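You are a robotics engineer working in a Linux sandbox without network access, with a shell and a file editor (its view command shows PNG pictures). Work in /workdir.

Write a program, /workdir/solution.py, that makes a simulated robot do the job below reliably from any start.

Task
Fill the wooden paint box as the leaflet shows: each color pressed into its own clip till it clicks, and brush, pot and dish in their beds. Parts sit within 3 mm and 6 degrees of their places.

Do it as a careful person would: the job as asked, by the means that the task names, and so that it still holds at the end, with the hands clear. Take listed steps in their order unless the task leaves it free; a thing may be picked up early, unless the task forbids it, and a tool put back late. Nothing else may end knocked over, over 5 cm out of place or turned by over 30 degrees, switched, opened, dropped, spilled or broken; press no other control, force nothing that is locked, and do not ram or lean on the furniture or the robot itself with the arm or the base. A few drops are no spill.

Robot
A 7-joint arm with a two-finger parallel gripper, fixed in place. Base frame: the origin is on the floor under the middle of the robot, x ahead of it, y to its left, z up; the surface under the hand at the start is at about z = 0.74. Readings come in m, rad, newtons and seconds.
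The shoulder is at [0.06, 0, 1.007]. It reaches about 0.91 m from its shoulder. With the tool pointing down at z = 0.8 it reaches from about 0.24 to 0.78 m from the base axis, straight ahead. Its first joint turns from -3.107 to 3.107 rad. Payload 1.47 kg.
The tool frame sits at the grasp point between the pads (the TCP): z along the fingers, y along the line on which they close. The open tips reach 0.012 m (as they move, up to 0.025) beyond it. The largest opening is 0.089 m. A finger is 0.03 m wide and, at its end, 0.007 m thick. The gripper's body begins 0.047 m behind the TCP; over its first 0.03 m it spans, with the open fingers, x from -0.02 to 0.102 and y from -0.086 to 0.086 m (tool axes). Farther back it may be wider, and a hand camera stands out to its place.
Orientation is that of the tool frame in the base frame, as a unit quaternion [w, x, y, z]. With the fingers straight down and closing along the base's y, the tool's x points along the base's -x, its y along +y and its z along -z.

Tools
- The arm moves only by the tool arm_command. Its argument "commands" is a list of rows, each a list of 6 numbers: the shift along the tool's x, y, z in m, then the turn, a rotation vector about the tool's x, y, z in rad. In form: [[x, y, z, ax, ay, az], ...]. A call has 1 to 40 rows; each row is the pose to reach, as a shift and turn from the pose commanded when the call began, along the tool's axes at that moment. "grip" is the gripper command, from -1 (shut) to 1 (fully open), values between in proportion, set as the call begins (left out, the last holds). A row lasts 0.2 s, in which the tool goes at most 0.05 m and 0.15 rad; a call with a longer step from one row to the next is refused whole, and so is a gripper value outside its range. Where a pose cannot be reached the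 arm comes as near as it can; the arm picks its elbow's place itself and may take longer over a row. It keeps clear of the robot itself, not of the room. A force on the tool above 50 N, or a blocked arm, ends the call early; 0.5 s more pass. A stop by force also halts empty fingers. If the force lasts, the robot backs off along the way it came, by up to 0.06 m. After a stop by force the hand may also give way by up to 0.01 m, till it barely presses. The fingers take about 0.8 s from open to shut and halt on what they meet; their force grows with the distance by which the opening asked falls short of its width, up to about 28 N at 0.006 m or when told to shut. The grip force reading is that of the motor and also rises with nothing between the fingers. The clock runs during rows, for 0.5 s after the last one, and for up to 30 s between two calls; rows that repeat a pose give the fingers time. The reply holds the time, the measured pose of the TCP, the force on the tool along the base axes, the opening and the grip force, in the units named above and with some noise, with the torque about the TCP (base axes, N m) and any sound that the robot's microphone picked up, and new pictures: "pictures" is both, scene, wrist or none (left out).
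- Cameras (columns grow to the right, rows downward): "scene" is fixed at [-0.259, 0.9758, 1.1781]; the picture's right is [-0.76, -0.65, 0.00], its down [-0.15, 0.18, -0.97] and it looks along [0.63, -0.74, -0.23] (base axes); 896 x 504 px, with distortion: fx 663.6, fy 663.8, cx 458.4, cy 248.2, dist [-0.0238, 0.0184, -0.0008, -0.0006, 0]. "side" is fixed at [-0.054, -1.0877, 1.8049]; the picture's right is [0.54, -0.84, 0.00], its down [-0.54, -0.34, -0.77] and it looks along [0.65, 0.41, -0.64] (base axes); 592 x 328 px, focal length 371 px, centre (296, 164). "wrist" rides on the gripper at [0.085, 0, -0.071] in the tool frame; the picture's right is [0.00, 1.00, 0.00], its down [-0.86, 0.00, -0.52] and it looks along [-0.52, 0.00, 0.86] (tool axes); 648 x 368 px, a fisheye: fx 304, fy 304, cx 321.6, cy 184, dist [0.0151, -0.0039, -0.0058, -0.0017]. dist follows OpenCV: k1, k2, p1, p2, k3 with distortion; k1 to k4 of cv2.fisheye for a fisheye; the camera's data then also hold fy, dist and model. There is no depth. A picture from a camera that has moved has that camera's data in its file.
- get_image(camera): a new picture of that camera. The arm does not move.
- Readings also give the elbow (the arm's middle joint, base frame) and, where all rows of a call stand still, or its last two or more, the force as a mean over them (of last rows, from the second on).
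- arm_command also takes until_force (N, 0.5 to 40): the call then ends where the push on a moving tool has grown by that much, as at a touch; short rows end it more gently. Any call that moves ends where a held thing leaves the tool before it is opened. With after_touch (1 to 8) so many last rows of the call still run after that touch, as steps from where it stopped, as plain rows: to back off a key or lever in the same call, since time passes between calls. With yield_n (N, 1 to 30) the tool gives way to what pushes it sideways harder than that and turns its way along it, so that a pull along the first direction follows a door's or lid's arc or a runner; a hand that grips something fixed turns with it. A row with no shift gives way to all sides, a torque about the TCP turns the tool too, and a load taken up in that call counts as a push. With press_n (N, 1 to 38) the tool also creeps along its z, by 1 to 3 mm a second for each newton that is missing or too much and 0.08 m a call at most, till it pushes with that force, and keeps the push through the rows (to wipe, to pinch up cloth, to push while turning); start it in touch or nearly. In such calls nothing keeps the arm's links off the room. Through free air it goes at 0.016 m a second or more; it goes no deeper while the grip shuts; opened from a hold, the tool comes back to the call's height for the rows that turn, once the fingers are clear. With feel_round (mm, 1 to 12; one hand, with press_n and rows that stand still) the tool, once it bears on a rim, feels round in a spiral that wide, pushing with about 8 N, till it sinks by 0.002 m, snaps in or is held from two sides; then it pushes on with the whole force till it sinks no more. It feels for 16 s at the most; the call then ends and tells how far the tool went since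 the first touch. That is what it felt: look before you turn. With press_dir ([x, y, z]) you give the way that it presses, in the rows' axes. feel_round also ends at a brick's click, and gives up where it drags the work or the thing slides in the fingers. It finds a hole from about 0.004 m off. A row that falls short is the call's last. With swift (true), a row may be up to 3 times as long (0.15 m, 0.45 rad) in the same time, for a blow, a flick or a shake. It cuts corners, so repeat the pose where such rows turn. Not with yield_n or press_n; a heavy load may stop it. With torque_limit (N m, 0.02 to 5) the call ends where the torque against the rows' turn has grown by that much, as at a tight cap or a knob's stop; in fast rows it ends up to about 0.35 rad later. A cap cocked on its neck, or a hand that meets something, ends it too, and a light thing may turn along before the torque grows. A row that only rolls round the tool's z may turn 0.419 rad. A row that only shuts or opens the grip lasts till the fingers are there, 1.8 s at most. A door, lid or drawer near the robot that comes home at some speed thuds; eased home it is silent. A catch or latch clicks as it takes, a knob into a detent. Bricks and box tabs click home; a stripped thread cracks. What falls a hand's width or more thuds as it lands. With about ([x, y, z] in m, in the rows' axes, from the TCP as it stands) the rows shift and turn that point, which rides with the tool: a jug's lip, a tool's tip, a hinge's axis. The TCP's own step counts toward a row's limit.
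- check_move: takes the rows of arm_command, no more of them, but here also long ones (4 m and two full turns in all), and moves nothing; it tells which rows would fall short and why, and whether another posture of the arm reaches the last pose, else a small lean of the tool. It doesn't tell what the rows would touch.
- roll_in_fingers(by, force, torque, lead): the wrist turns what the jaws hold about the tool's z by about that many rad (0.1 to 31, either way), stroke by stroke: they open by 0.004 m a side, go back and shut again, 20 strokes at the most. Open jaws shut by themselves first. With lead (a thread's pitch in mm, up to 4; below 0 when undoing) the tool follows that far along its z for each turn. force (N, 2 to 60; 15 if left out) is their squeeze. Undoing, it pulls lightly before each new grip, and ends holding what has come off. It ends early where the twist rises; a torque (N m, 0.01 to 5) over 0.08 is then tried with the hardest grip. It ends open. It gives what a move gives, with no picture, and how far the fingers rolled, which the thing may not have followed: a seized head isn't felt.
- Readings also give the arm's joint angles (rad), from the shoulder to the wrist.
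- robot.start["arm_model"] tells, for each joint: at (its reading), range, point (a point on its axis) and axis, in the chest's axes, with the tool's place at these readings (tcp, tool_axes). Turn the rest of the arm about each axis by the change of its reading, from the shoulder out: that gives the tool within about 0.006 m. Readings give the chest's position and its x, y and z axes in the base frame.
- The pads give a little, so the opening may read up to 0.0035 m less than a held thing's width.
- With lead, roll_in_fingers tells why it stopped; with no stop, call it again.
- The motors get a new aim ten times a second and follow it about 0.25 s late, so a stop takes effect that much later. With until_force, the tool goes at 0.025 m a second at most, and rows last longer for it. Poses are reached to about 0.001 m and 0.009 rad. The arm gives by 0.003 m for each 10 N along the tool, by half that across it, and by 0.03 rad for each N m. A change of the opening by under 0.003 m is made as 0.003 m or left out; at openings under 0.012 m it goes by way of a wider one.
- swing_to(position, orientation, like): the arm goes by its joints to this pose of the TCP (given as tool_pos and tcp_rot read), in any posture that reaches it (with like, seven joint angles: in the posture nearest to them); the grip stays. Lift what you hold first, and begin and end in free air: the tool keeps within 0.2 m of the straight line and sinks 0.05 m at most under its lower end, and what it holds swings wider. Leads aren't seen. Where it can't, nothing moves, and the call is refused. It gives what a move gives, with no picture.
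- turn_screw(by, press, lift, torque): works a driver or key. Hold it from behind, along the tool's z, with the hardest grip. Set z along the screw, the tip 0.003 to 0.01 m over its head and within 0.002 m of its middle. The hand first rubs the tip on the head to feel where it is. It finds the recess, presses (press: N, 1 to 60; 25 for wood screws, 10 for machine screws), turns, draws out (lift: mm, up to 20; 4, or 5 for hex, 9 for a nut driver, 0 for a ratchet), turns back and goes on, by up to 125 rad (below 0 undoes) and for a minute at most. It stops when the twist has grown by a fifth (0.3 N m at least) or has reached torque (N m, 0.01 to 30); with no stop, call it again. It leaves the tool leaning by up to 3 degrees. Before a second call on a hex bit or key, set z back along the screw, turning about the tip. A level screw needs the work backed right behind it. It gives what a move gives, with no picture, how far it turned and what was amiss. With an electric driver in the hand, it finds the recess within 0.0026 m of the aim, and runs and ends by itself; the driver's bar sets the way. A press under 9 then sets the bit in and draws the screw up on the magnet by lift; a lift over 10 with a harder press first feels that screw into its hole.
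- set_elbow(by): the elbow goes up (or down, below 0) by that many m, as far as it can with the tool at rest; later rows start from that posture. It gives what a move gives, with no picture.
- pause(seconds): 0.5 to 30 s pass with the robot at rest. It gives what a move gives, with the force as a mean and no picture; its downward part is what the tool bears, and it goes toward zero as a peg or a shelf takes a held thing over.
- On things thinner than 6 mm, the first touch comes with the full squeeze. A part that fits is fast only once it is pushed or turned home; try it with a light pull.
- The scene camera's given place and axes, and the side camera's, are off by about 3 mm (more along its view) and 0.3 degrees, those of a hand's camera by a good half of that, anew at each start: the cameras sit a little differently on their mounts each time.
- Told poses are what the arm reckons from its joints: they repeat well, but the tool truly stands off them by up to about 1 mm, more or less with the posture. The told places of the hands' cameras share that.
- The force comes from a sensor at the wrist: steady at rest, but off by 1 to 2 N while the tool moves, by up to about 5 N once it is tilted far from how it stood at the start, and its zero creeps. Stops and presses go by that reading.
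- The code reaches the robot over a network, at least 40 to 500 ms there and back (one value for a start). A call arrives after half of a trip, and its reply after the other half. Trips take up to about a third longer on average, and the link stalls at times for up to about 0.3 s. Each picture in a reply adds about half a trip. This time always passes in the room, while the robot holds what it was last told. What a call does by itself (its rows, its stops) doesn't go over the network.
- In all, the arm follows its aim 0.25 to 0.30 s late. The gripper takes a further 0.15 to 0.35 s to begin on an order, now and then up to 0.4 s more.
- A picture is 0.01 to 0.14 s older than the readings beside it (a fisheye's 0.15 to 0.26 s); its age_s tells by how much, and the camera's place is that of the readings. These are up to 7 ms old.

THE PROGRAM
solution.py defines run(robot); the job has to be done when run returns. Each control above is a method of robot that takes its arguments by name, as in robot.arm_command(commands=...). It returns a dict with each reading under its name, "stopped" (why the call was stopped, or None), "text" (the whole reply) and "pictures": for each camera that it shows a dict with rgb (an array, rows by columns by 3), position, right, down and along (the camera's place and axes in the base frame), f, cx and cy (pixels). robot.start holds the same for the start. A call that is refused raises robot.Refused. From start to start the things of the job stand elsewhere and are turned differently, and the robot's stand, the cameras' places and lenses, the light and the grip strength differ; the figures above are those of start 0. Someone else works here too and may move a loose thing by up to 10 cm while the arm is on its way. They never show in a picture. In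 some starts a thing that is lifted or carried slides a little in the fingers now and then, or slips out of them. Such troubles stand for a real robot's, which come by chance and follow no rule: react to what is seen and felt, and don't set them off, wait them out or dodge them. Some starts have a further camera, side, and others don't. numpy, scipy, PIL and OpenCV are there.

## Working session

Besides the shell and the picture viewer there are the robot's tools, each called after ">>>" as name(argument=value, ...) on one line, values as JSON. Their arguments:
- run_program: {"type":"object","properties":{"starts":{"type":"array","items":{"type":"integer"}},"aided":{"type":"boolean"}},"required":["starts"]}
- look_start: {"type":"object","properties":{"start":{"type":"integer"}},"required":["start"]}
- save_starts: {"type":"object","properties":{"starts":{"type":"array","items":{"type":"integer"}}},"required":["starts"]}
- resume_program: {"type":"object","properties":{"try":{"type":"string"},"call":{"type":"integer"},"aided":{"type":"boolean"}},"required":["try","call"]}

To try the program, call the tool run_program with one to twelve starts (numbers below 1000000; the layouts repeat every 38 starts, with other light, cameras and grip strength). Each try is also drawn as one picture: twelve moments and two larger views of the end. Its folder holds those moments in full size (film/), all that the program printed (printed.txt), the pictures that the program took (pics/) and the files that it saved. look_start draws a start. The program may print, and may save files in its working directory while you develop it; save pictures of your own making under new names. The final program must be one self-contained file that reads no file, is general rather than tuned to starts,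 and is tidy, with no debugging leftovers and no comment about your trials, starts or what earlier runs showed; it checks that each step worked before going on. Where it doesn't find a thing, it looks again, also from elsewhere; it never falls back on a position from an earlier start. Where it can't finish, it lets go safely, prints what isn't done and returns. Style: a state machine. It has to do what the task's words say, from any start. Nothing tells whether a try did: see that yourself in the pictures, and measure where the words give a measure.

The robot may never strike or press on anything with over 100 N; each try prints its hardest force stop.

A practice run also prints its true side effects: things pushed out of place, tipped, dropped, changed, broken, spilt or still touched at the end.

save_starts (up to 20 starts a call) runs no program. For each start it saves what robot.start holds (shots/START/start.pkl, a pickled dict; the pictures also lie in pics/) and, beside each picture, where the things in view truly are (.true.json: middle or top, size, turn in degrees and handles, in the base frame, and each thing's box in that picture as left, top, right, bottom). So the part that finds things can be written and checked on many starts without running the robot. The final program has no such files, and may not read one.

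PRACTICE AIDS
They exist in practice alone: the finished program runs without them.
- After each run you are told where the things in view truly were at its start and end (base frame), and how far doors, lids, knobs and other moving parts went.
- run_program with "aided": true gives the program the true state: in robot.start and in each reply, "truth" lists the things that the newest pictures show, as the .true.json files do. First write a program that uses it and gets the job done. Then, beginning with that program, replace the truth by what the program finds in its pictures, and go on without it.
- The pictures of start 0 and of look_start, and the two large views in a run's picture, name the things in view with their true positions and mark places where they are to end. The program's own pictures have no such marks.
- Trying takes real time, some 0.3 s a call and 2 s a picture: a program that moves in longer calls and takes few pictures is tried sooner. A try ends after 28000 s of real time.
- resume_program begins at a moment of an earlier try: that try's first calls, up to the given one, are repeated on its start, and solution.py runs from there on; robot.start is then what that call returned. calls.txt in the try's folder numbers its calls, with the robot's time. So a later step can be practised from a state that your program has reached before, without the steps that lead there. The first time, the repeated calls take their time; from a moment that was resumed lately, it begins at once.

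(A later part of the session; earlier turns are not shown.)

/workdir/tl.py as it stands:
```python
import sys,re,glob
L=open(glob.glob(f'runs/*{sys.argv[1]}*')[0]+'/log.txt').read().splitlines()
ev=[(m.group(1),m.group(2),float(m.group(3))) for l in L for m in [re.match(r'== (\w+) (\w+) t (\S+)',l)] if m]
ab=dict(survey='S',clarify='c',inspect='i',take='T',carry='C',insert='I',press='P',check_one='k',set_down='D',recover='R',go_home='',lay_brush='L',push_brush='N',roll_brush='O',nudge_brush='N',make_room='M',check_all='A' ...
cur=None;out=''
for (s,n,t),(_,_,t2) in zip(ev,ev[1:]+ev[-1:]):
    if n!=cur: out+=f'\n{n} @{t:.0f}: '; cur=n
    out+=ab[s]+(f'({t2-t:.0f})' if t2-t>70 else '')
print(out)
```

```bash
cd /workdir; cp final_024.py solution.py; for r in 025_start500477 025_start208232; do echo "#### $r"; python tl.py $r | tr '\n' ' '; echo; grep -n "grasp \|inhand\|^!!" runs/$r/log.txt | cut -c1-110; done; grep -n -A14 "== take pink" runs/025_start500477/log.txt | cut -c1-150 | head -40
```

```text
#### 025_start500477
 None @0: BSc white @110: iTDiTCDiTCIPk yellow @240: iTDiTCIRDiTCIPk orange @401: iTCIPk red @455: iTCDiTCIPk pink @549: iTCIPk purple @602: iTDiTCIPk blue @694: iTCIPk teal @747: iTCIRDiTCIPk green @874: iTCIPk brown @937: iTCIPk grey @992: iTCIPk black @1045: iTCIPk brush @1115: iTDRSc(73)iTCLk dish @1315: iTDiTCIk pot @1395: iTDiTCIk None @1474: AF 
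69:   grasp False 0.022 0.033 5.0 gap 0.0222 [-0.0037, 0.0, 0.0265]
90:   grasp True 0.032 0.043 0.0 gap 0.032 [-0.0035, 0.0, 0.0237]
93:   inhand None
115:   grasp True 0.032 0.043 0.0 gap 0.032 [-0.0042, 0.0, 0.0239]
118:   inhand [-0.76, -1.17, 0.0]
152:   grasp False 0.022 0.033 10.0 gap 0.0218 [-0.003, 0.0, 0.0237]
174:   grasp True 0.032 0.043 0.0 gap 0.032 [-0.0043, 0.0, 0.0245]
177:   inhand [-1.12, -1.12, 0.0]
192:!! Setback('it does not go in') time_s: 322.4 / tool_pos: [0.612, 0.215, 0.7972] / tcp_rot: [-0.011, 0.709
216:   grasp True 0.032 0.043 0.0 gap 0.032 [-0.0039, 0.0, 0.0239]
219:   inhand [-2.08, -1.16, 0.0]
259:   grasp True 0.032 0.043 0.0 gap 0.032 [-0.0034, 0.0, 0.0232]
262:   inhand [0.14, -1.38, 0.0]
295:   grasp True 0.032 0.043 0.0 gap 0.032 [-0.0037, 0.0, 0.0236]
298:   inhand None
320:   grasp True 0.032 0.043 0.0 gap 0.032 [-0.0041, 0.0, 0.0241]
323:   inhand [-0.26, -1.39, 0.0]
359:   grasp True 0.032 0.037 0.0 gap 0.032 [-0.0042, 0.0, 0.0242]
362:   inhand [0.29, -1.17, 0.0]
396:   grasp False 0.032 0.043 20.0 gap 0.032 [-0.003, 0.0, 0.0244]
417:   grasp True 0.032 0.043 0.0 gap 0.032 [-0.0037, 0.0, 0.024]
420:   inhand [-0.53, -1.47, 0.0]
456:   grasp True 0.032 0.043 0.0 gap 0.032 [-0.0044, 0.0, 0.0235]
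459:   inhand [1.14, -1.23, 0.0]
492:   grasp True 0.032 0.043 0.0 gap 0.032 [-0.0044, 0.0, 0.0241]
495:   inhand [-0.66, -1.18, 0.0]
510:!! Setback('it does not go in') time_s: 798.6 / tool_pos: [0.5533, 0.2144, 0.7961] / tcp_rot: [-0.014, 0.7
534:   grasp True 0.032 0.043 0.0 gap 0.032 [-0.0037, 0.0, 0.0243]
537:   inhand [-2.92, -1.21, 0.0]
574:   grasp True 0.032 0.043 0.0 gap 0.032 [-0.0037, 0.0, 0.0237]
577:   inhand [0.49, -1.15, 0.0]
617:   grasp True 0.032 0.043 0.0 gap 0.032 [-0.0043, 0.0, 0.0251]
620:   inhand [-2.36, -1.27, 0.0]
657:   grasp True 0.032 0.043 0.0 gap 0.032 [-0.0034, 0.0, 0.0244]
660:   inhand [-0.47, -1.13, 0.0]
694:   grasp True 0.032 0.043 0.0 gap 0.032 [-0.0042, 0.0, 0.0233]
697:   inhand [0.31, -1.25, 0.0]
740:   grasp False 0.012 0.023 30.0 gap 0.0121 [-0.0356, 0.0, 0.048]
744:!! Setback('the arm did not get there (stopped in row 3: the held thing left the tool; the commanded pose 
796:   grasp True 0.012 0.023 0.0 gap 0.0121 [0.0005, 0.0, 0.0229]
799:   inhand [-1.35, -0.85, 0.0]
821:   grasp False 0.048 0.059 10.0 gap 0.048 [0.0006, 0.0, 0.0191]
843:   grasp True 0.048 0.059 0.0 gap 0.0476 [0.0003, 0.0, 0.0244]
846:   inhand [0.35, -1.22, 0.0]
869:   grasp False 0.038 0.049 10.0 gap 0.0371 [-0.0007, 0.0, 0.0295]
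891:   grasp True 0.038 0.049 0.0 gap 0.0374 [-0.0004, 0.0, 0.0292]
894:   inhand [0.09, -1.48, 0.0]
#### 025_start208232
 None @0: BSc white @127: iTCIPk yellow @190: iTCIPk orange @247: iTCIPk red @299: iTDRSciTDiTCIPk pink @517: iTCIPk purple @576: iTCIPk blue @648: iTCIPk teal @706: iTDiTCDiTCIPk green @841: iTCIPk brown @901: iTCIPk grey @962: iTCIPk black @1022: iTCIPk brush @1091: iTDiTCLk dish @1171: iTCIk pot @1213: iTDiTCIk None @1289: AF 
77:   grasp True 0.032 0.043 0.0 gap 0.0319 [-0.0039, 0.0, 0.024]
80:   inhand [2.96, 0.26, 0.0]
115:   grasp True 0.032 0.043 0.0 gap 0.0319 [-0.0042, 0.0, 0.0234]
118:   inhand [1.51, 0.02, 0.0]
156:   grasp True 0.032 0.043 0.0 gap 0.0319 [-0.0045, 0.0, 0.0236]
159:   inhand [0.35, 0.28, 0.0]
194:   grasp False 0.022 0.033 10.0 gap 0.022 [-0.0039, 0.0, 0.0271]
197:!! Setback('the arm did not get there (stopped in row 4: the held thing left the tool; the commanded pose 
253:   grasp False 0.032 0.043 0.0 gap 0.0319 [-0.004, 0.0, 0.0261]
277:   grasp True 0.032 0.043 0.0 gap 0.0319 [-0.0047, 0.0, 0.0238]
280:   inhand [0.55, 0.31, 0.0]
315:   grasp True 0.032 0.043 0.0 gap 0.0319 [-0.0041, 0.0, 0.0243]
318:   inhand [-0.1, 0.13, 0.0]
350:   grasp True 0.032 0.043 0.0 gap 0.0319 [-0.0041, 0.0, 0.0238]
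353:   inhand [1.7, 0.29, 0.0]
397:   grasp True 0.032 0.043 0.0 gap 0.0319 [-0.0041, 0.0, 0.0237]
400:   inhand [1.05, -0.01, 0.0]
434:   grasp False 0.022 0.033 12.0 gap 0.022 [-0.0098, 0.0, 0.0263]
456:   grasp True 0.032 0.043 0.0 gap 0.0319 [-0.0039, 0.0, 0.0236]
459:   inhand None
481:   grasp True 0.032 0.043 0.0 gap 0.0319 [-0.0047, 0.0, 0.0241]
484:   inhand [0.32, 0.04, 0.0]
518:   grasp True 0.032 0.043 0.0 gap 0.0319 [-0.0038, 0.0, 0.023]
521:   inhand [1.28, 0.4, 0.0]
557:   grasp True 0.032 0.043 0.0 gap 0.0319 [-0.0045, 0.0, 0.0242]
560:   inhand [0.43, 0.27, 0.0]
595:   grasp True 0.032 0.043 0.0 gap 0.0319 [-0.0036, 0.0, 0.0239]
598:   inhand [2.04, 0.31, 0.0]
640:   grasp True 0.032 0.043 0.0 gap 0.0319 [-0.0037, 0.0, 0.0237]
643:   inhand [2.6, 0.4, 0.0]
683:   grasp False 0.012 0.017 34.0 gap 0.0124 [0.0008, -0.0, 0.0318]
704:   grasp True 0.012 0.023 2.0 gap 0.0121 [-0.0001, -0.0, 0.0221]
707:   inhand [-2.35, -0.38, 0.01]
730:   grasp True 0.048 0.059 0.0 gap 0.0477 [0.0003, 0.0, 0.0228]
733:   inhand [-0.15, 0.52, 0.0]
756:   grasp False 0.038 0.049 10.0 gap 0.0372 [0.0002, 0.0, 0.0309]
778:   grasp True 0.038 0.049 0.0 gap 0.0381 [0.0, 0.0, 0.0293]
781:   inhand [0.38, 0.26, 0.0]
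352:== take pink t 561.5 call 236
353-      [0.4824, 0.0696, 0.8185]  F [0.7, 0.5, 0.1] gap 0.0363  
354-      [0.4818, 0.0687, 0.8162]  F [0.6, 0.5, 0.2] gap 0.0363  
355-      pic 71
356-      [0.4822, 0.0687, 0.7814]  F [0.7, 0.3, 0.3] gap 0.0363  
357-      [0.4822, 0.0686, 0.7813]  F [0.6, 0.3, 0.2] gap 0.032  
358-      [0.4819, 0.0689, 0.8264]  F [0.6, 0.7, -0.1] gap 0.032  
359-   grasp True 0.032 0.037 0.0 gap 0.032 [-0.0042, 0.0, 0.0242]
360-== carry pink t 575.6 call 241
361-      pic 72
362-   inhand [0.29, -1.17, 0.0]
363-== insert pink t 578.0 call 242
364-      [0.6139, 0.142, 0.8139] [0.3, 0.6, 20.6] F [0.7, 0.5, 0.1] gap 0.032  
365-      [0.6126, 0.1422, 0.807] [-0.1, -0.9, 13.7] F [0.7, 0.7, 0.1] gap 0.032  
366-      [0.6139, 0.143, 0.8016] [-0.7, 0.4, 8.3] F [0.8, 0.6, -0.2] gap 0.032  
```

```bash
cd /workdir; md5sum solution.py clean.py
```

```text
e1dfddb738b54b4d6212398219e3d467  solution.py
e1dfddb738b54b4d6212398219e3d467  clean.py
```

>>> run_program(starts=[945720,28024,646393,95327,480686,370698,326335,236396,355072,757491,869593,772714], aided=false)

```text
start 945720: the program ran to its end; ended at 1040 s after 448 calls; force stops 0; side effects: none; picture: runs/026_start945720/film.png
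truly, at the start (base frame, m): water pot middle [0.737, 0.084, 0.766], turned 105.0 degrees; mixing dish middle [0.649, -0.313, 0.759], turned 63.0 degrees; water brush middle [0.734, 0.305, 0.755], turned -5.0 degrees; white paint pan middle [0.358, -0.084, 0.748], turned -28.0 degrees; yellow paint pan middle [0.496, 0.396, 0.757], turned 26.0 degrees; orange paint pan middle [0.503, -0.105, 0.757], turned 84.0 degrees; red paint pan middle [0.333, 0.205, 0.748], turned -105.0 degrees; pink paint pan middle [0.554, 0.271, 0.757], turned 160.0 degrees; purple paint pan middle [0.657, -0.069, 0.757], turned -127.0 degrees; blue paint pan middle [0.751, 0.225, 0.757], turned 137.0 degrees; teal paint pan middle [0.433, -0.248, 0.757], turned -161.0 degrees; green paint pan middle [0.535, -0.244, 0.757], turned -90.0 degrees; brown paint pan middle [0.479, 0.252, 0.757], turned -45.0 degrees; grey paint pan middle [0.521, -0.187, 0.757], turned 126.0 degrees; black paint pan middle [0.403, 0.02, 0.748], turned -61.0 degrees; wooden paint box middle [0.535, 0.05, 0.759], turned -90.0 degrees
truly, at the end (base frame, m): water pot middle [0.566, -0.031, 0.778], turned 105.0 degrees; mixing dish middle [0.507, -0.031, 0.771], turned 95.0 degrees; water brush middle [0.534, 0.082, 0.767], turned -89.0 degrees; white paint pan middle [0.563, 0.146, 0.769], turned -89.0 degrees; yellow paint pan middle [0.563, 0.121, 0.769], turned -89.0 degrees; orange paint pan middle [0.563, 0.096, 0.769], turned 90.0 degrees; red paint pan middle [0.564, 0.071, 0.769], turned -89.0 degrees; pink paint pan middle [0.564, 0.046, 0.769], turned 91.0 degrees; purple paint pan middle [0.564, 0.021, 0.769], turned -89.0 degrees; blue paint pan middle [0.505, 0.145, 0.769], turned 91.0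 degrees; teal paint pan middle [0.505, 0.12, 0.769], turned -89.0 degrees; green paint pan middle [0.505, 0.095, 0.769], turned -89.0 degrees; brown paint pan middle [0.506, 0.07, 0.769], turned -89.0 degrees; grey paint pan middle [0.506, 0.045, 0.769], turned 91.0 degrees; black paint pan middle [0.506, 0.02, 0.769], turned -89.0 degrees; wooden paint box middle [0.535, 0.049, 0.759], turned -89.0 degrees
The box is filled.

start 28024: the program ran to its end; ended at 1335 s after 530 calls; force stops 0; side effects: none; picture: runs/026_start28024/film.png
truly, at the start (base frame, m): water pot middle [0.669, -0.009, 0.766], turned 156.0 degrees; mixing dish middle [0.637, -0.102, 0.759], turned -157.0 degrees; water brush middle [0.681, 0.422, 0.755], turned 23.0 degrees; white paint pan middle [0.571, -0.19, 0.753], turned 175.0 degrees; yellow paint pan middle [0.416, 0.532, 0.753], turned 67.0 degrees; orange paint pan middle [0.478, -0.176, 0.757], turned -72.0 degrees; red paint pan middle [0.444, 0.373, 0.757], turned 154.0 degrees; pink paint pan middle [0.486, 0.574, 0.757], turned 84.0 degrees; purple paint pan middle [0.722, 0.052, 0.757], turned -75.0 degrees; blue paint pan middle [0.705, 0.171, 0.757], turned 110.0 degrees; teal paint pan middle [0.368, -0.005, 0.748], turned -111.0 degrees; green paint pan middle [0.414, -0.148, 0.753], turned 138.0 degrees; brown paint pan middle [0.473, 0.505, 0.757], turned 123.0 degrees; grey paint pan middle [0.531, -0.128, 0.757], turned 34.0 degrees; black paint pan middle [0.568, 0.541, 0.757], turned -113.0 degrees; squishy toy middle [0.55, -0.541, 0.926]
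truly, at the end (base frame, m): water pot middle [0.566, 0.12, 0.778], turned 153.0 degrees; mixing dish middle [0.508, 0.121, 0.771], turned -142.0 degrees; water brush middle [0.537, 0.231, 0.767], turned -90.0 degrees; white paint pan middle [0.566, 0.296, 0.769], turned 90.0 degrees; yellow paint pan middle [0.566, 0.271, 0.769], turned 90.0 degrees; orange paint pan middle [0.566, 0.246, 0.769], turned -90.0 degrees; red paint pan middle [0.566, 0.221, 0.769], turned 90.0 degrees; pink paint pan middle [0.566, 0.196, 0.769], turned 90.0 degrees; purple paint pan middle [0.566, 0.171, 0.769], turned -90.0 degrees; blue paint pan middle [0.508, 0.296, 0.769], turned 90.0 degrees; teal paint pan middle [0.508, 0.271, 0.769], turned -90.0 degrees; green paint pan middle [0.508, 0.246, 0.769], turned 90.0 degrees; brown paint pan middle [0.508, 0.221, 0.769], turned 90.0 degrees; grey paint pan middle [0.508, 0.196, 0.769], turned 90.0 degrees; black paint pan middle [0.508, 0.171, 0.769], turned 90.0 degrees; wooden paint box middle [0.537, 0.2, 0.759], turned -90.0 degrees
carry, yellow: the arm did not get there (stopped in row 10: the held thing left the tool; the commanded pose is now the measured one)
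yellow slipped out of the fingers
The box is filled.

start 646393: the program ran to its end; ended at 1184 s after 460 calls; force stops 0; side effects: none; picture: runs/026_start646393/film.png
truly, at the start (base frame, m): water pot middle [0.646, 0.021, 0.766], turned 149.0 degrees; mixing dish middle [0.686, -0.212, 0.759], turned 170.0 degrees; water brush middle [0.691, 0.372, 0.755], turned 155.0 degrees; white paint pan middle [0.508, -0.306, 0.757], turned -80.0 degrees; yellow paint pan middle [0.419, 0.168, 0.754], turned 41.0 degrees; orange paint pan middle [0.492, -0.256, 0.757], turned 134.0 degrees; red paint pan middle [0.461, 0.333, 0.757], turned 23.0 degrees; pink paint pan middle [0.525, 0.216, 0.757], turned 11.0 degrees; purple paint pan middle [0.725, -0.139, 0.757], turned 43.0 degrees; blue paint pan middle [0.734, 0.15, 0.757], turned -19.0 degrees; teal paint pan middle [0.469, -0.145, 0.757], turned 77.0 degrees; green paint pan middle [0.276, -0.094, 0.748], turned -89.0 degrees; brown paint pan middle [0.349, 0.258, 0.748], turned 43.0 degrees; grey paint pan middle [0.275, -0.182, 0.748], turned 122.0 degrees; black paint pan middle [0.547, 0.376, 0.757], turned 164.0 degrees; wooden paint box middle [0.535, 0.05, 0.759], turned -90.0 degrees
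truly, at the end (base frame, m): water pot middle [0.564, -0.032, 0.778], turned 148.0 degrees; mixing dish middle [0.504, -0.032, 0.771], turned -173.0 degrees; water brush middle [0.533, 0.081, 0.767], turned -90.0 degrees; white paint pan middle [0.562, 0.144, 0.769], turned -90.0 degrees; yellow paint pan middle [0.562, 0.119, 0.769], turned 90.0 degrees; orange paint pan middle [0.562, 0.094, 0.769], turned 90.0 degrees; red paint pan middle [0.562, 0.069, 0.769], turned -90.0 degrees; pink paint pan middle [0.562, 0.044, 0.769], turned -90.0 degrees; purple paint pan middle [0.562, 0.019, 0.769], turned 90.0 degrees; blue paint pan middle [0.504, 0.144, 0.769], turned 90.0 degrees; teal paint pan middle [0.504, 0.119, 0.769], turned 90.0 degrees; green paint pan middle [0.504, 0.094, 0.769], turned -90.0 degrees; brown paint pan middle [0.504, 0.069, 0.769], turned -90.0 degrees; grey paint pan middle [0.504, 0.044, 0.769], turned 90.0 degrees; black paint pan middle [0.504, 0.019, 0.769], turned 90.0 degrees; wooden paint box middle [0.533, 0.048, 0.759], turned -90.0 degrees
inspect, orange: it is no longer where it was
The box is filled.

start 95327: the program ran to its end; ended at 1065 s after 453 calls; force stops 0; side effects: none; picture: runs/026_start95327/film.png
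truly, at the start (base frame, m): water pot middle [0.75, 0.105, 0.766], turned 117.0 degrees; mixing dish middle [0.669, -0.127, 0.759], turned -25.0 degrees; water brush middle [0.605, 0.421, 0.755], turned -78.0 degrees; white paint pan middle [0.378, 0.144, 0.748], turned -110.0 degrees; yellow paint pan middle [0.344, 0.343, 0.748], turned 137.0 degrees; orange paint pan middle [0.459, -0.145, 0.757], turned 142.0 degrees; red paint pan middle [0.286, 0.393, 0.748], turned -168.0 degrees; pink paint pan middle [0.528, 0.585, 0.756], turned -40.0 degrees; purple paint pan middle [0.663, 0.184, 0.757], turned 99.0 degrees; blue paint pan middle [0.649, 0.132, 0.757], turned 99.0 degrees; teal paint pan middle [0.556, -0.185, 0.756], turned 20.0 degrees; green paint pan middle [0.325, 0.12, 0.748], turned 101.0 degrees; brown paint pan middle [0.465, 0.463, 0.757], turned 57.0 degrees; grey paint pan middle [0.529, -0.118, 0.757], turned -17.0 degrees; black paint pan middle [0.441, 0.539, 0.757], turned -16.0 degrees; wooden paint box middle [0.535, 0.2, 0.759], turned -90.0 degrees
truly, at the end (base frame, m): water pot middle [0.561, 0.118, 0.778], turned 100.0 degrees; mixing dish middle [0.503, 0.119, 0.771], turned -11.0 degrees; water brush middle [0.536, 0.23, 0.767], turned -90.0 degrees; white paint pan middle [0.563, 0.294, 0.769], turned -91.0 degrees; yellow paint pan middle [0.563, 0.269, 0.769], turned 89.0 degrees; orange paint pan middle [0.563, 0.244, 0.769], turned 89.0 degrees; red paint pan middle [0.562, 0.219, 0.769], turned 89.0 degrees; pink paint pan middle [0.562, 0.194, 0.769], turned -91.0 degrees; purple paint pan middle [0.561, 0.169, 0.769], turned 90.0 degrees; blue paint pan middle [0.506, 0.295, 0.769], turned 89.0 degrees; teal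 paint pan middle [0.505, 0.27, 0.769], turned -91.0 degrees; green paint pan middle [0.505, 0.245, 0.769], turned 89.0 degrees; brown paint pan middle [0.504, 0.22, 0.769], turned -91.0 degrees; grey paint pan middle [0.504, 0.195, 0.769], turned -91.0 degrees; black paint pan middle [0.503, 0.17, 0.769], turned -91.0 degrees; wooden paint box middle [0.533, 0.198, 0.759], turned -91.0 degrees
The box is filled.

start 480686: the program ran to its end; ended at 3126 s after 981 calls; force stops 0; side effects: none; picture: runs/026_start480686/film.png
truly, at the start (base frame, m): water pot middle [0.707, 0.19, 0.766], turned -62.0 degrees; mixing dish middle [0.592, -0.322, 0.759], turned 163.0 degrees; water brush middle [0.693, 0.301, 0.76], turned -45.0 degrees; white paint pan middle [0.508, -0.171, 0.757], turned 127.0 degrees; yellow paint pan middle [0.384, 0.252, 0.748], turned -90.0 degrees; orange paint pan middle [0.522, -0.109, 0.757], turned -41.0 degrees; red paint pan middle [0.53, 0.387, 0.757], turned 123.0 degrees; pink paint pan middle [0.442, 0.414, 0.757], turned 120.0 degrees; purple paint pan middle [0.706, -0.155, 0.757], turned 44.0 degrees; blue paint pan middle [0.69, -0.059, 0.757], turned -127.0 degrees; teal paint pan middle [0.478, -0.274, 0.757], turned -174.0 degrees; green paint pan middle [0.386, -0.131, 0.748], turned 98.0 degrees; brown paint pan middle [0.377, 0.022, 0.748], turned 155.0 degrees; grey paint pan middle [0.43, -0.214, 0.757], turned 79.0 degrees; black paint pan middle [0.414, 0.149, 0.752], turned 20.0 degrees; wooden paint box middle [0.535, 0.05, 0.759], turned -90.0 degrees
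truly, at the end (base frame, m): water pot middle [0.708, 0.19, 0.766], turned -62.0 degrees; mixing dish middle [0.593, -0.322, 0.759], turned 163.0 degrees; water brush middle [0.536, 0.082, 0.767], turned -90.0 degrees; white paint pan middle [0.568, 0.147, 0.769], turned 90.0 degrees; yellow paint pan middle [0.567, 0.122, 0.769], turned -90.0 degrees; orange paint pan middle [0.567, 0.097, 0.769], turned -90.0 degrees; red paint pan middle [0.567, 0.072, 0.769], turned 90.0 degrees; pink paint pan middle [0.567, 0.047, 0.769], turned 90.0 degrees; purple paint pan middle [0.567, 0.022, 0.769], turned 90.0 degrees; blue paint pan middle [0.51, 0.147, 0.769], turned -91.0 degrees; teal paint pan middle [0.509, 0.122, 0.769], turned -90.0 degrees; green paint pan middle [0.509, 0.097, 0.769], turned 90.0 degrees; brown paint pan middle [0.509, 0.072, 0.769], turned 90.0 degrees; grey paint pan middle [0.509, 0.047, 0.769], turned 90.0 degrees; black paint pan middle [0.509, 0.022, 0.769], turned 89.0 degrees; squishy toy middle [0.55, -0.691, 0.926]
inspect, yellow: it is no longer where it was
check_one, brush: it does not sit in its place
check_one, brush: it does not sit in its place
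check_one, brush: it does not sit in its place
check_one, brush: it does not sit in its place
check_one, brush: it does not sit in its place
check_one, brush: it does not sit in its place
check_one, brush: it does not sit in its place
check_one, brush: it does not sit in its place
check_one, brush: it does not sit in its place
check_one, brush: it does not sit in its place
check_one, brush: it does not sit in its place
check_one, brush: it does not sit in its place
check_one, brush: it does not sit in its place
check_one, brush: it does not sit in its place
Not done: brush, dish, pot

start 370698: the program ran to its end; ended at 1139 s after 415 calls; force stops 0; side effects: none; picture: runs/026_start370698/film.png
truly, at the start (base frame, m): water pot middle [0.723, 0.107, 0.766], turned 101.0 degrees; mixing dish middle [0.595, -0.257, 0.759], turned 41.0 degrees; water brush middle [0.629, 0.453, 0.755], turned 12.0 degrees; white paint pan middle [0.312, 0.061, 0.748], turned -84.0 degrees; yellow paint pan middle [0.51, 0.416, 0.757], turned 2.0 degrees; orange paint pan middle [0.496, -0.058, 0.757], turned -157.0 degrees; red paint pan middle [0.365, 0.182, 0.748], turned -98.0 degrees; pink paint pan middle [0.411, 0.377, 0.748], turned 13.0 degrees; purple paint pan middle [0.655, 0.151, 0.757], turned 85.0 degrees; blue paint pan middle [0.64, 0.074, 0.757], turned 13.0 degrees; teal paint pan middle [0.422, 0.087, 0.754], turned -49.0 degrees; green paint pan middle [0.53, -0.236, 0.757], turned 179.0 degrees; brown paint pan middle [0.367, 0.03, 0.748], turned 12.0 degrees; grey paint pan middle [0.43, -0.122, 0.757], turned 123.0 degrees; black paint pan middle [0.423, 0.027, 0.755], turned -70.0 degrees; wooden paint box middle [0.535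, 0.1, 0.759], turned -90.0 degrees
truly, at the end (base frame, m): water pot middle [0.568, 0.021, 0.778], turned 97.0 degrees; mixing dish middle [0.509, 0.021, 0.771], turned 71.0 degrees; water brush middle [0.538, 0.133, 0.767], turned -90.0 degrees; white paint pan middle [0.567, 0.197, 0.769], turned -90.0 degrees; yellow paint pan middle [0.567, 0.172, 0.769], turned -90.0 degrees; orange paint pan middle [0.567, 0.147, 0.769], turned -90.0 degrees; red paint pan middle [0.567, 0.122, 0.769], turned -90.0 degrees; pink paint pan middle [0.567, 0.097, 0.769], turned 90.0 degrees; purple paint pan middle [0.567, 0.072, 0.769], turned 90.0 degrees; blue paint pan middle [0.509, 0.197, 0.769], turned -90.0 degrees; teal paint pan middle [0.509, 0.172, 0.769], turned -90.0 degrees; green paint pan middle [0.509, 0.147, 0.769], turned 90.0 degrees; brown paint pan middle [0.509, 0.122, 0.769], turned -90.0 degrees; grey paint pan middle [0.509, 0.097, 0.769], turned 90.0 degrees; black paint pan middle [0.509, 0.072, 0.769], turned -90.0 degrees; wooden paint box middle [0.538, 0.101, 0.759], turned -90.0 degrees
The box is filled.

start 326335: the program ran to its end; ended at 1038 s after 457 calls; force stops 0; side effects: none; picture: runs/026_start326335/film.png
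truly, at the start (base frame, m): water pot middle [0.724, 0.079, 0.766], turned -167.0 degrees; mixing dish middle [0.685, 0.002, 0.759], turned 40.0 degrees; water brush middle [0.693, 0.535, 0.755], turned 132.0 degrees; white paint pan middle [0.54, -0.047, 0.757], turned 67.0 degrees; yellow paint pan middle [0.548, 0.607, 0.757], turned 89.0 degrees; orange paint pan middle [0.431, 0.123, 0.757], turned -173.0 degrees; red paint pan middle [0.318, 0.437, 0.748], turned 33.0 degrees; pink paint pan middle [0.401, 0.239, 0.748], turned -142.0 degrees; purple paint pan middle [0.679, 0.347, 0.757], turned 139.0 degrees; blue paint pan middle [0.69, 0.19, 0.757], turned -89.0 degrees; teal paint pan middle [0.529, 0.045, 0.757], turned 83.0 degrees; green paint pan middle [0.422, -0.022, 0.754], turned -72.0 degrees; brown paint pan middle [0.522, 0.492, 0.757], turned -113.0 degrees; grey paint pan middle [0.358, -0.088, 0.748], turned 100.0 degrees; black paint pan middle [0.458, 0.414, 0.757], turned -29.0 degrees
truly, at the end (base frame, m): water pot middle [0.567, 0.171, 0.778], turned -170.0 degrees; mixing dish middle [0.509, 0.172, 0.771], turned 40.0 degrees; water brush middle [0.537, 0.283, 0.767], turned -91.0 degrees; white paint pan middle [0.567, 0.347, 0.769], turned 90.0 degrees; yellow paint pan middle [0.567, 0.322, 0.769], turned 90.0 degrees; orange paint pan middle [0.567, 0.297, 0.769], turned 90.0 degrees; red paint pan middle [0.567, 0.272, 0.769], turned -90.0 degrees; pink paint pan middle [0.567, 0.247, 0.769], turned 90.0 degrees; purple paint pan middle [0.566, 0.222, 0.769], turned 90.0 degrees; blue paint pan middle [0.509, 0.348, 0.769], turned -90.0 degrees; teal paint pan middle [0.509, 0.323, 0.769], turned 90.0 degrees; green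 paint pan middle [0.509, 0.298, 0.769], turned -90.0 degrees; brown paint pan middle [0.509, 0.273, 0.769], turned 90.0 degrees; grey paint pan middle [0.509, 0.248, 0.769], turned 90.0 degrees; black paint pan middle [0.508, 0.223, 0.769], turned -90.0 degrees; wooden paint box middle [0.538, 0.252, 0.759], turned -90.0 degrees
The box is filled.

start 236396: the program ran to its end; ended at 1512 s after 608 calls; force stops 0; side effects: none; picture: runs/026_start236396/film.png
truly, at the start (base frame, m): water pot middle [0.773, -0.016, 0.766], turned -25.0 degrees; mixing dish middle [0.734, -0.147, 0.759], turned 106.0 degrees; water brush middle [0.732, 0.44, 0.755], turned -171.0 degrees; white paint pan middle [0.542, -0.203, 0.757], turned -51.0 degrees; yellow paint pan middle [0.521, 0.261, 0.754], turned 148.0 degrees; orange paint pan middle [0.583, -0.131, 0.757], turned 128.0 degrees; red paint pan middle [0.479, 0.328, 0.748], turned 17.0 degrees; pink paint pan middle [0.674, 0.496, 0.752], turned 67.0 degrees; purple paint pan middle [0.791, 0.182, 0.757], turned 134.0 degrees; blue paint pan middle [0.771, 0.131, 0.757], turned -168.0 degrees; teal paint pan middle [0.473, 0.129, 0.748], turned -68.0 degrees; green paint pan middle [0.619, -0.258, 0.757], turned -82.0 degrees; brown paint pan middle [0.592, 0.399, 0.757], turned 152.0 degrees; grey paint pan middle [0.523, -0.15, 0.755], turned 115.0 degrees; black paint pan middle [0.671, 0.369, 0.757], turned -150.0 degrees; wooden paint box middle [0.635, 0.1, 0.759], turned -90.0 degrees
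truly, at the end (base frame, m): water pot middle [0.666, 0.02, 0.778], turned -18.0 degrees; mixing dish middle [0.607, 0.02, 0.771], turned 120.0 degrees; water brush middle [0.637, 0.132, 0.767], turned -91.0 degrees; white paint pan middle [0.666, 0.196, 0.769], turned -91.0 degrees; yellow paint pan middle [0.666, 0.171, 0.769], turned 89.0 degrees; orange paint pan middle [0.666, 0.146, 0.769], turned 89.0 degrees; red paint pan middle [0.666, 0.121, 0.769], turned -91.0 degrees; pink paint pan middle [0.665, 0.096, 0.769], turned -91.0 degrees; purple paint pan middle [0.665, 0.071, 0.769], turned 89.0 degrees; blue paint pan middle [0.608, 0.197, 0.769], turned 89.0 degrees; teal paint pan middle [0.608, 0.172, 0.769], turned -91.0 degrees; green paint pan middle [0.608, 0.147, 0.769], turned -91.0 degrees; brown paint pan middle [0.608, 0.122, 0.769], turned 89.0 degrees; grey paint pan middle [0.607, 0.097, 0.769], turned -91.0 degrees; black paint pan middle [0.607, 0.072, 0.769], turned 89.0 degrees; wooden paint box middle [0.636, 0.1, 0.759], turned -91.0 degrees
carry, green: the arm did not get there (stopped in row 12: the held thing left the tool; the commanded pose is now the measured one)
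green slipped out of the fingers
The box is filled.

start 355072: the program ran to its end; ended at 1972 s after 709 calls; force stops 0; side effects: none; picture: runs/026_start355072/film.png
truly, at the start (base frame, m): water pot middle [0.71, -0.105, 0.766], turned 35.0 degrees; mixing dish middle [0.633, -0.196, 0.759], turned -48.0 degrees; water brush middle [0.672, 0.315, 0.755], turned -166.0 degrees; white paint pan middle [0.545, -0.29, 0.757], turned 100.0 degrees; yellow paint pan middle [0.44, 0.402, 0.757], turned -57.0 degrees; orange paint pan middle [0.373, 0.061, 0.748], turned -62.0 degrees; red paint pan middle [0.322, 0.236, 0.748], turned 49.0 degrees; pink paint pan middle [0.44, 0.316, 0.757], turned -21.0 degrees; purple paint pan middle [0.655, 0.133, 0.757], turned 179.0 degrees; blue paint pan middle [0.646, 0.049, 0.757], turned 173.0 degrees; teal paint pan middle [0.451, -0.243, 0.757], turned 161.0 degrees; green paint pan middle [0.431, -0.106, 0.757], turned -35.0 degrees; brown paint pan middle [0.566, 0.403, 0.757], turned -43.0 degrees; grey paint pan middle [0.35, -0.124, 0.748], turned 166.0 degrees; black paint pan middle [0.501, 0.396, 0.757], turned 140.0 degrees; wooden paint box middle [0.535, 0.05, 0.759], turned -90.0 degrees
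truly, at the end (base frame, m): water pot middle [0.568, -0.029, 0.778], turned 47.0 degrees; mixing dish middle [0.509, -0.029, 0.771], turned -33.0 degrees; water brush middle [0.54, 0.083, 0.767], turned -90.0 degrees; white paint pan middle [0.568, 0.147, 0.769], turned 90.0 degrees; yellow paint pan middle [0.567, 0.122, 0.769], turned -90.0 degrees; orange paint pan middle [0.567, 0.097, 0.769], turned -90.0 degrees; red paint pan middle [0.567, 0.072, 0.769], turned -90.0 degrees; pink paint pan middle [0.567, 0.047, 0.769], turned -90.0 degrees; purple paint pan middle [0.567, 0.022, 0.769], turned 90.0 degrees; blue paint pan middle [0.51, 0.147, 0.769], turned 90.0 degrees; teal paint pan middle [0.509, 0.122, 0.769], turned 90.0 degrees; green paint pan middle [0.509, 0.097, 0.769], turned -90.0 degrees; brown paint pan middle [0.509, 0.072, 0.769], turned -90.0 degrees; grey paint pan middle [0.509, 0.047, 0.769], turned 90.0 degrees; black paint pan middle [0.509, 0.022, 0.769], turned 90.0 degrees; wooden paint box middle [0.538, 0.051, 0.759], turned -90.0 degrees
inspect, red: it is no longer where it was
carry, red: it has slid in the fingers
carry, blue: it has slid in the fingers
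check_one, brush: it does not sit in its place
check_one, brush: it does not sit in its place
check_one, brush: it does not sit in its place
check_one, brush: it does not sit in its place
check_one, brush: it does not sit in its place
check_one, brush: it does not sit in its place
check_one, brush: it does not sit in its place
The box is filled.

start 757491: the program ran to its end; ended at 1690 s after 565 calls; force stops 0; side effects: none; picture: runs/026_start757491/film.png
truly, at the start (base frame, m): water pot middle [0.673, 0.278, 0.766], turned 144.0 degrees; mixing dish middle [0.635, -0.02, 0.759], turned -64.0 degrees; water brush middle [0.691, 0.473, 0.755], turned -70.0 degrees; white paint pan middle [0.448, -0.092, 0.757], turned -179.0 degrees; yellow paint pan middle [0.482, 0.555, 0.757], turned 129.0 degrees; orange paint pan middle [0.359, 0.024, 0.748], turned -91.0 degrees; red paint pan middle [0.555, 0.505, 0.757], turned 135.0 degrees; pink paint pan middle [0.389, 0.493, 0.748], turned -119.0 degrees; purple paint pan middle [0.723, 0.149, 0.757], turned 133.0 degrees; blue paint pan middle [0.608, 0.377, 0.757], turned 157.0 degrees; teal paint pan middle [0.569, -0.205, 0.751], turned 103.0 degrees; green paint pan middle [0.486, -0.188, 0.754], turned -143.0 degrees; brown paint pan middle [0.361, 0.183, 0.748], turned -53.0 degrees; grey paint pan middle [0.377, 0.113, 0.748], turned 172.0 degrees; black paint pan middle [0.56, 0.554, 0.757], turned -104.0 degrees; wooden paint box middle [0.535, 0.2, 0.759], turned -90.0 degrees
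truly, at the end (base frame, m): water pot middle [0.567, 0.121, 0.778], turned 128.0 degrees; mixing dish middle [0.509, 0.121, 0.771], turned -64.0 degrees; water brush middle [0.538, 0.232, 0.767], turned -90.0 degrees; white paint pan middle [0.566, 0.297, 0.769], turned 90.0 degrees; yellow paint pan middle [0.566, 0.272, 0.769], turned 90.0 degrees; orange paint pan middle [0.566, 0.247, 0.769], turned -90.0 degrees; red paint pan middle [0.566, 0.222, 0.769], turned 90.0 degrees; pink paint pan middle [0.566, 0.197, 0.769], turned 90.0 degrees; purple paint pan middle [0.566, 0.172, 0.769], turned 90.0 degrees; blue paint pan middle [0.508, 0.297, 0.769], turned 90.0 degrees; teal paint pan middle [0.508, 0.272, 0.769], turned -90.0 degrees; green paint pan middle [0.508, 0.247, 0.769], turned -90.0 degrees; brown paint pan middle [0.508, 0.222, 0.769], turned -90.0 degrees; grey paint pan middle [0.508, 0.197, 0.769], turned 90.0 degrees; black paint pan middle [0.508, 0.172, 0.769], turned -90.0 degrees; wooden paint box middle [0.537, 0.201, 0.759], turned -90.0 degrees
inspect, white: it is no longer where it was
carry, white: the arm did not get there (stopped in row 4: the held thing left the tool; the commanded pose is now the measured one)
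white slipped out of the fingers
carry, green: it has slid in the fingers
The box is filled.

start 869593: the program ran to its end; ended at 1165 s after 477 calls; force stops 0; side effects: none; picture: runs/026_start869593/film.png
truly, at the start (base frame, m): water pot middle [0.701, -0.034, 0.766], turned 48.0 degrees; mixing dish middle [0.736, -0.216, 0.759], turned -74.0 degrees; water brush middle [0.632, 0.469, 0.755], turned -141.0 degrees; white paint pan middle [0.356, -0.142, 0.748], turned 173.0 degrees; yellow paint pan middle [0.413, 0.108, 0.751], turned -173.0 degrees; orange paint pan middle [0.53, -0.123, 0.757], turned -23.0 degrees; red paint pan middle [0.42, 0.247, 0.754], turned -89.0 degrees; pink paint pan middle [0.541, 0.379, 0.757], turned -105.0 degrees; purple paint pan middle [0.687, 0.163, 0.757], turned -2.0 degrees; blue paint pan middle [0.705, 0.231, 0.757], turned -47.0 degrees; teal paint pan middle [0.574, -0.249, 0.757], turned -18.0 degrees; green paint pan middle [0.338, 0.025, 0.748], turned -81.0 degrees; brown paint pan middle [0.467, 0.49, 0.754], turned 157.0 degrees; grey paint pan middle [0.425, -0.239, 0.755], turned -133.0 degrees; black paint pan middle [0.491, 0.329, 0.757], turned -45.0 degrees; wooden paint box middle [0.535, 0.1, 0.759], turned -90.0 degrees
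truly, at the end (base frame, m): water pot middle [0.568, 0.02, 0.778], turned 45.0 degrees; mixing dish middle [0.509, 0.021, 0.771], turned -60.0 degrees; water brush middle [0.537, 0.133, 0.767], turned -90.0 degrees; white paint pan middle [0.567, 0.197, 0.769], turned 90.0 degrees; yellow paint pan middle [0.567, 0.172, 0.769], turned 90.0 degrees; orange paint pan middle [0.567, 0.147, 0.769], turned -90.0 degrees; red paint pan middle [0.566, 0.122, 0.769], turned -90.0 degrees; pink paint pan middle [0.566, 0.097, 0.769], turned -90.0 degrees; purple paint pan middle [0.566, 0.072, 0.769], turned -90.0 degrees; blue paint pan middle [0.509, 0.197, 0.769], turned -90.0 degrees; teal paint pan middle [0.509, 0.172, 0.769], turned -90.0 degrees; green paint pan middle [0.509, 0.147, 0.769], turned -90.0 degrees; brown paint pan middle [0.508, 0.122, 0.769], turned 90.0 degrees; grey paint pan middle [0.508, 0.097, 0.769], turned 90.0 degrees; black paint pan middle [0.508, 0.072, 0.769], turned -90.0 degrees; wooden paint box middle [0.537, 0.101, 0.759], turned -90.0 degrees
The box is filled.

start 772714: the program ran to its end; ended at 1216 s after 517 calls; force stops 0; side effects: none; picture: runs/026_start772714/film.png
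truly, at the start (base frame, m): water pot middle [0.677, -0.064, 0.766], turned 116.0 degrees; mixing dish middle [0.764, -0.103, 0.759], turned 134.0 degrees; water brush middle [0.741, 0.454, 0.755], turned -4.0 degrees; white paint pan middle [0.537, -0.199, 0.757], turned 80.0 degrees; yellow paint pan middle [0.552, 0.361, 0.757], turned -86.0 degrees; orange paint pan middle [0.47, -0.172, 0.754], turned 101.0 degrees; red paint pan middle [0.393, 0.434, 0.748], turned -143.0 degrees; pink paint pan middle [0.486, 0.427, 0.757], turned 28.0 degrees; purple paint pan middle [0.788, 0.127, 0.757], turned -104.0 degrees; blue paint pan middle [0.697, 0.188, 0.757], turned -48.0 degrees; teal paint pan middle [0.439, 0.071, 0.748], turned -111.0 degrees; green paint pan middle [0.593, -0.236, 0.755], turned -168.0 degrees; brown paint pan middle [0.473, 0.198, 0.755], turned 55.0 degrees; grey paint pan middle [0.577, -0.045, 0.757], turned 89.0 degrees; black paint pan middle [0.432, 0.26, 0.748], turned -70.0 degrees; wooden paint box middle [0.585, 0.15, 0.759], turned -90.0 degrees
truly, at the end (base frame, m): water pot middle [0.614, 0.07, 0.778], turned 116.0 degrees; mixing dish middle [0.555, 0.069, 0.771], turned 137.0 degrees; water brush middle [0.581, 0.181, 0.767], turned -89.0 degrees; white paint pan middle [0.61, 0.246, 0.769], turned 91.0 degrees; yellow paint pan middle [0.611, 0.221, 0.769], turned -89.0 degrees; orange paint pan middle [0.611, 0.196, 0.769], turned 91.0 degrees; red paint pan middle [0.611, 0.171, 0.769], turned 91.0 degrees; pink paint pan middle [0.612, 0.146, 0.769], turned -89.0 degrees; purple paint pan middle [0.612, 0.121, 0.769], turned -89.0 degrees; blue paint pan middle [0.552, 0.245, 0.769], turned -89.0 degrees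; teal paint pan middle [0.553, 0.22, 0.769], turned -89.0 degrees; green paint pan middle [0.553, 0.195, 0.769], turned -89.0 degrees; brown paint pan middle [0.553, 0.17, 0.769], turned 91.0 degrees; grey paint pan middle [0.554, 0.145, 0.769], turned 91.0 degrees; black paint pan middle [0.554, 0.12, 0.769], turned -89.0 degrees; wooden paint box middle [0.583, 0.15, 0.759], turned -89.0 degrees
The box is filled.
```

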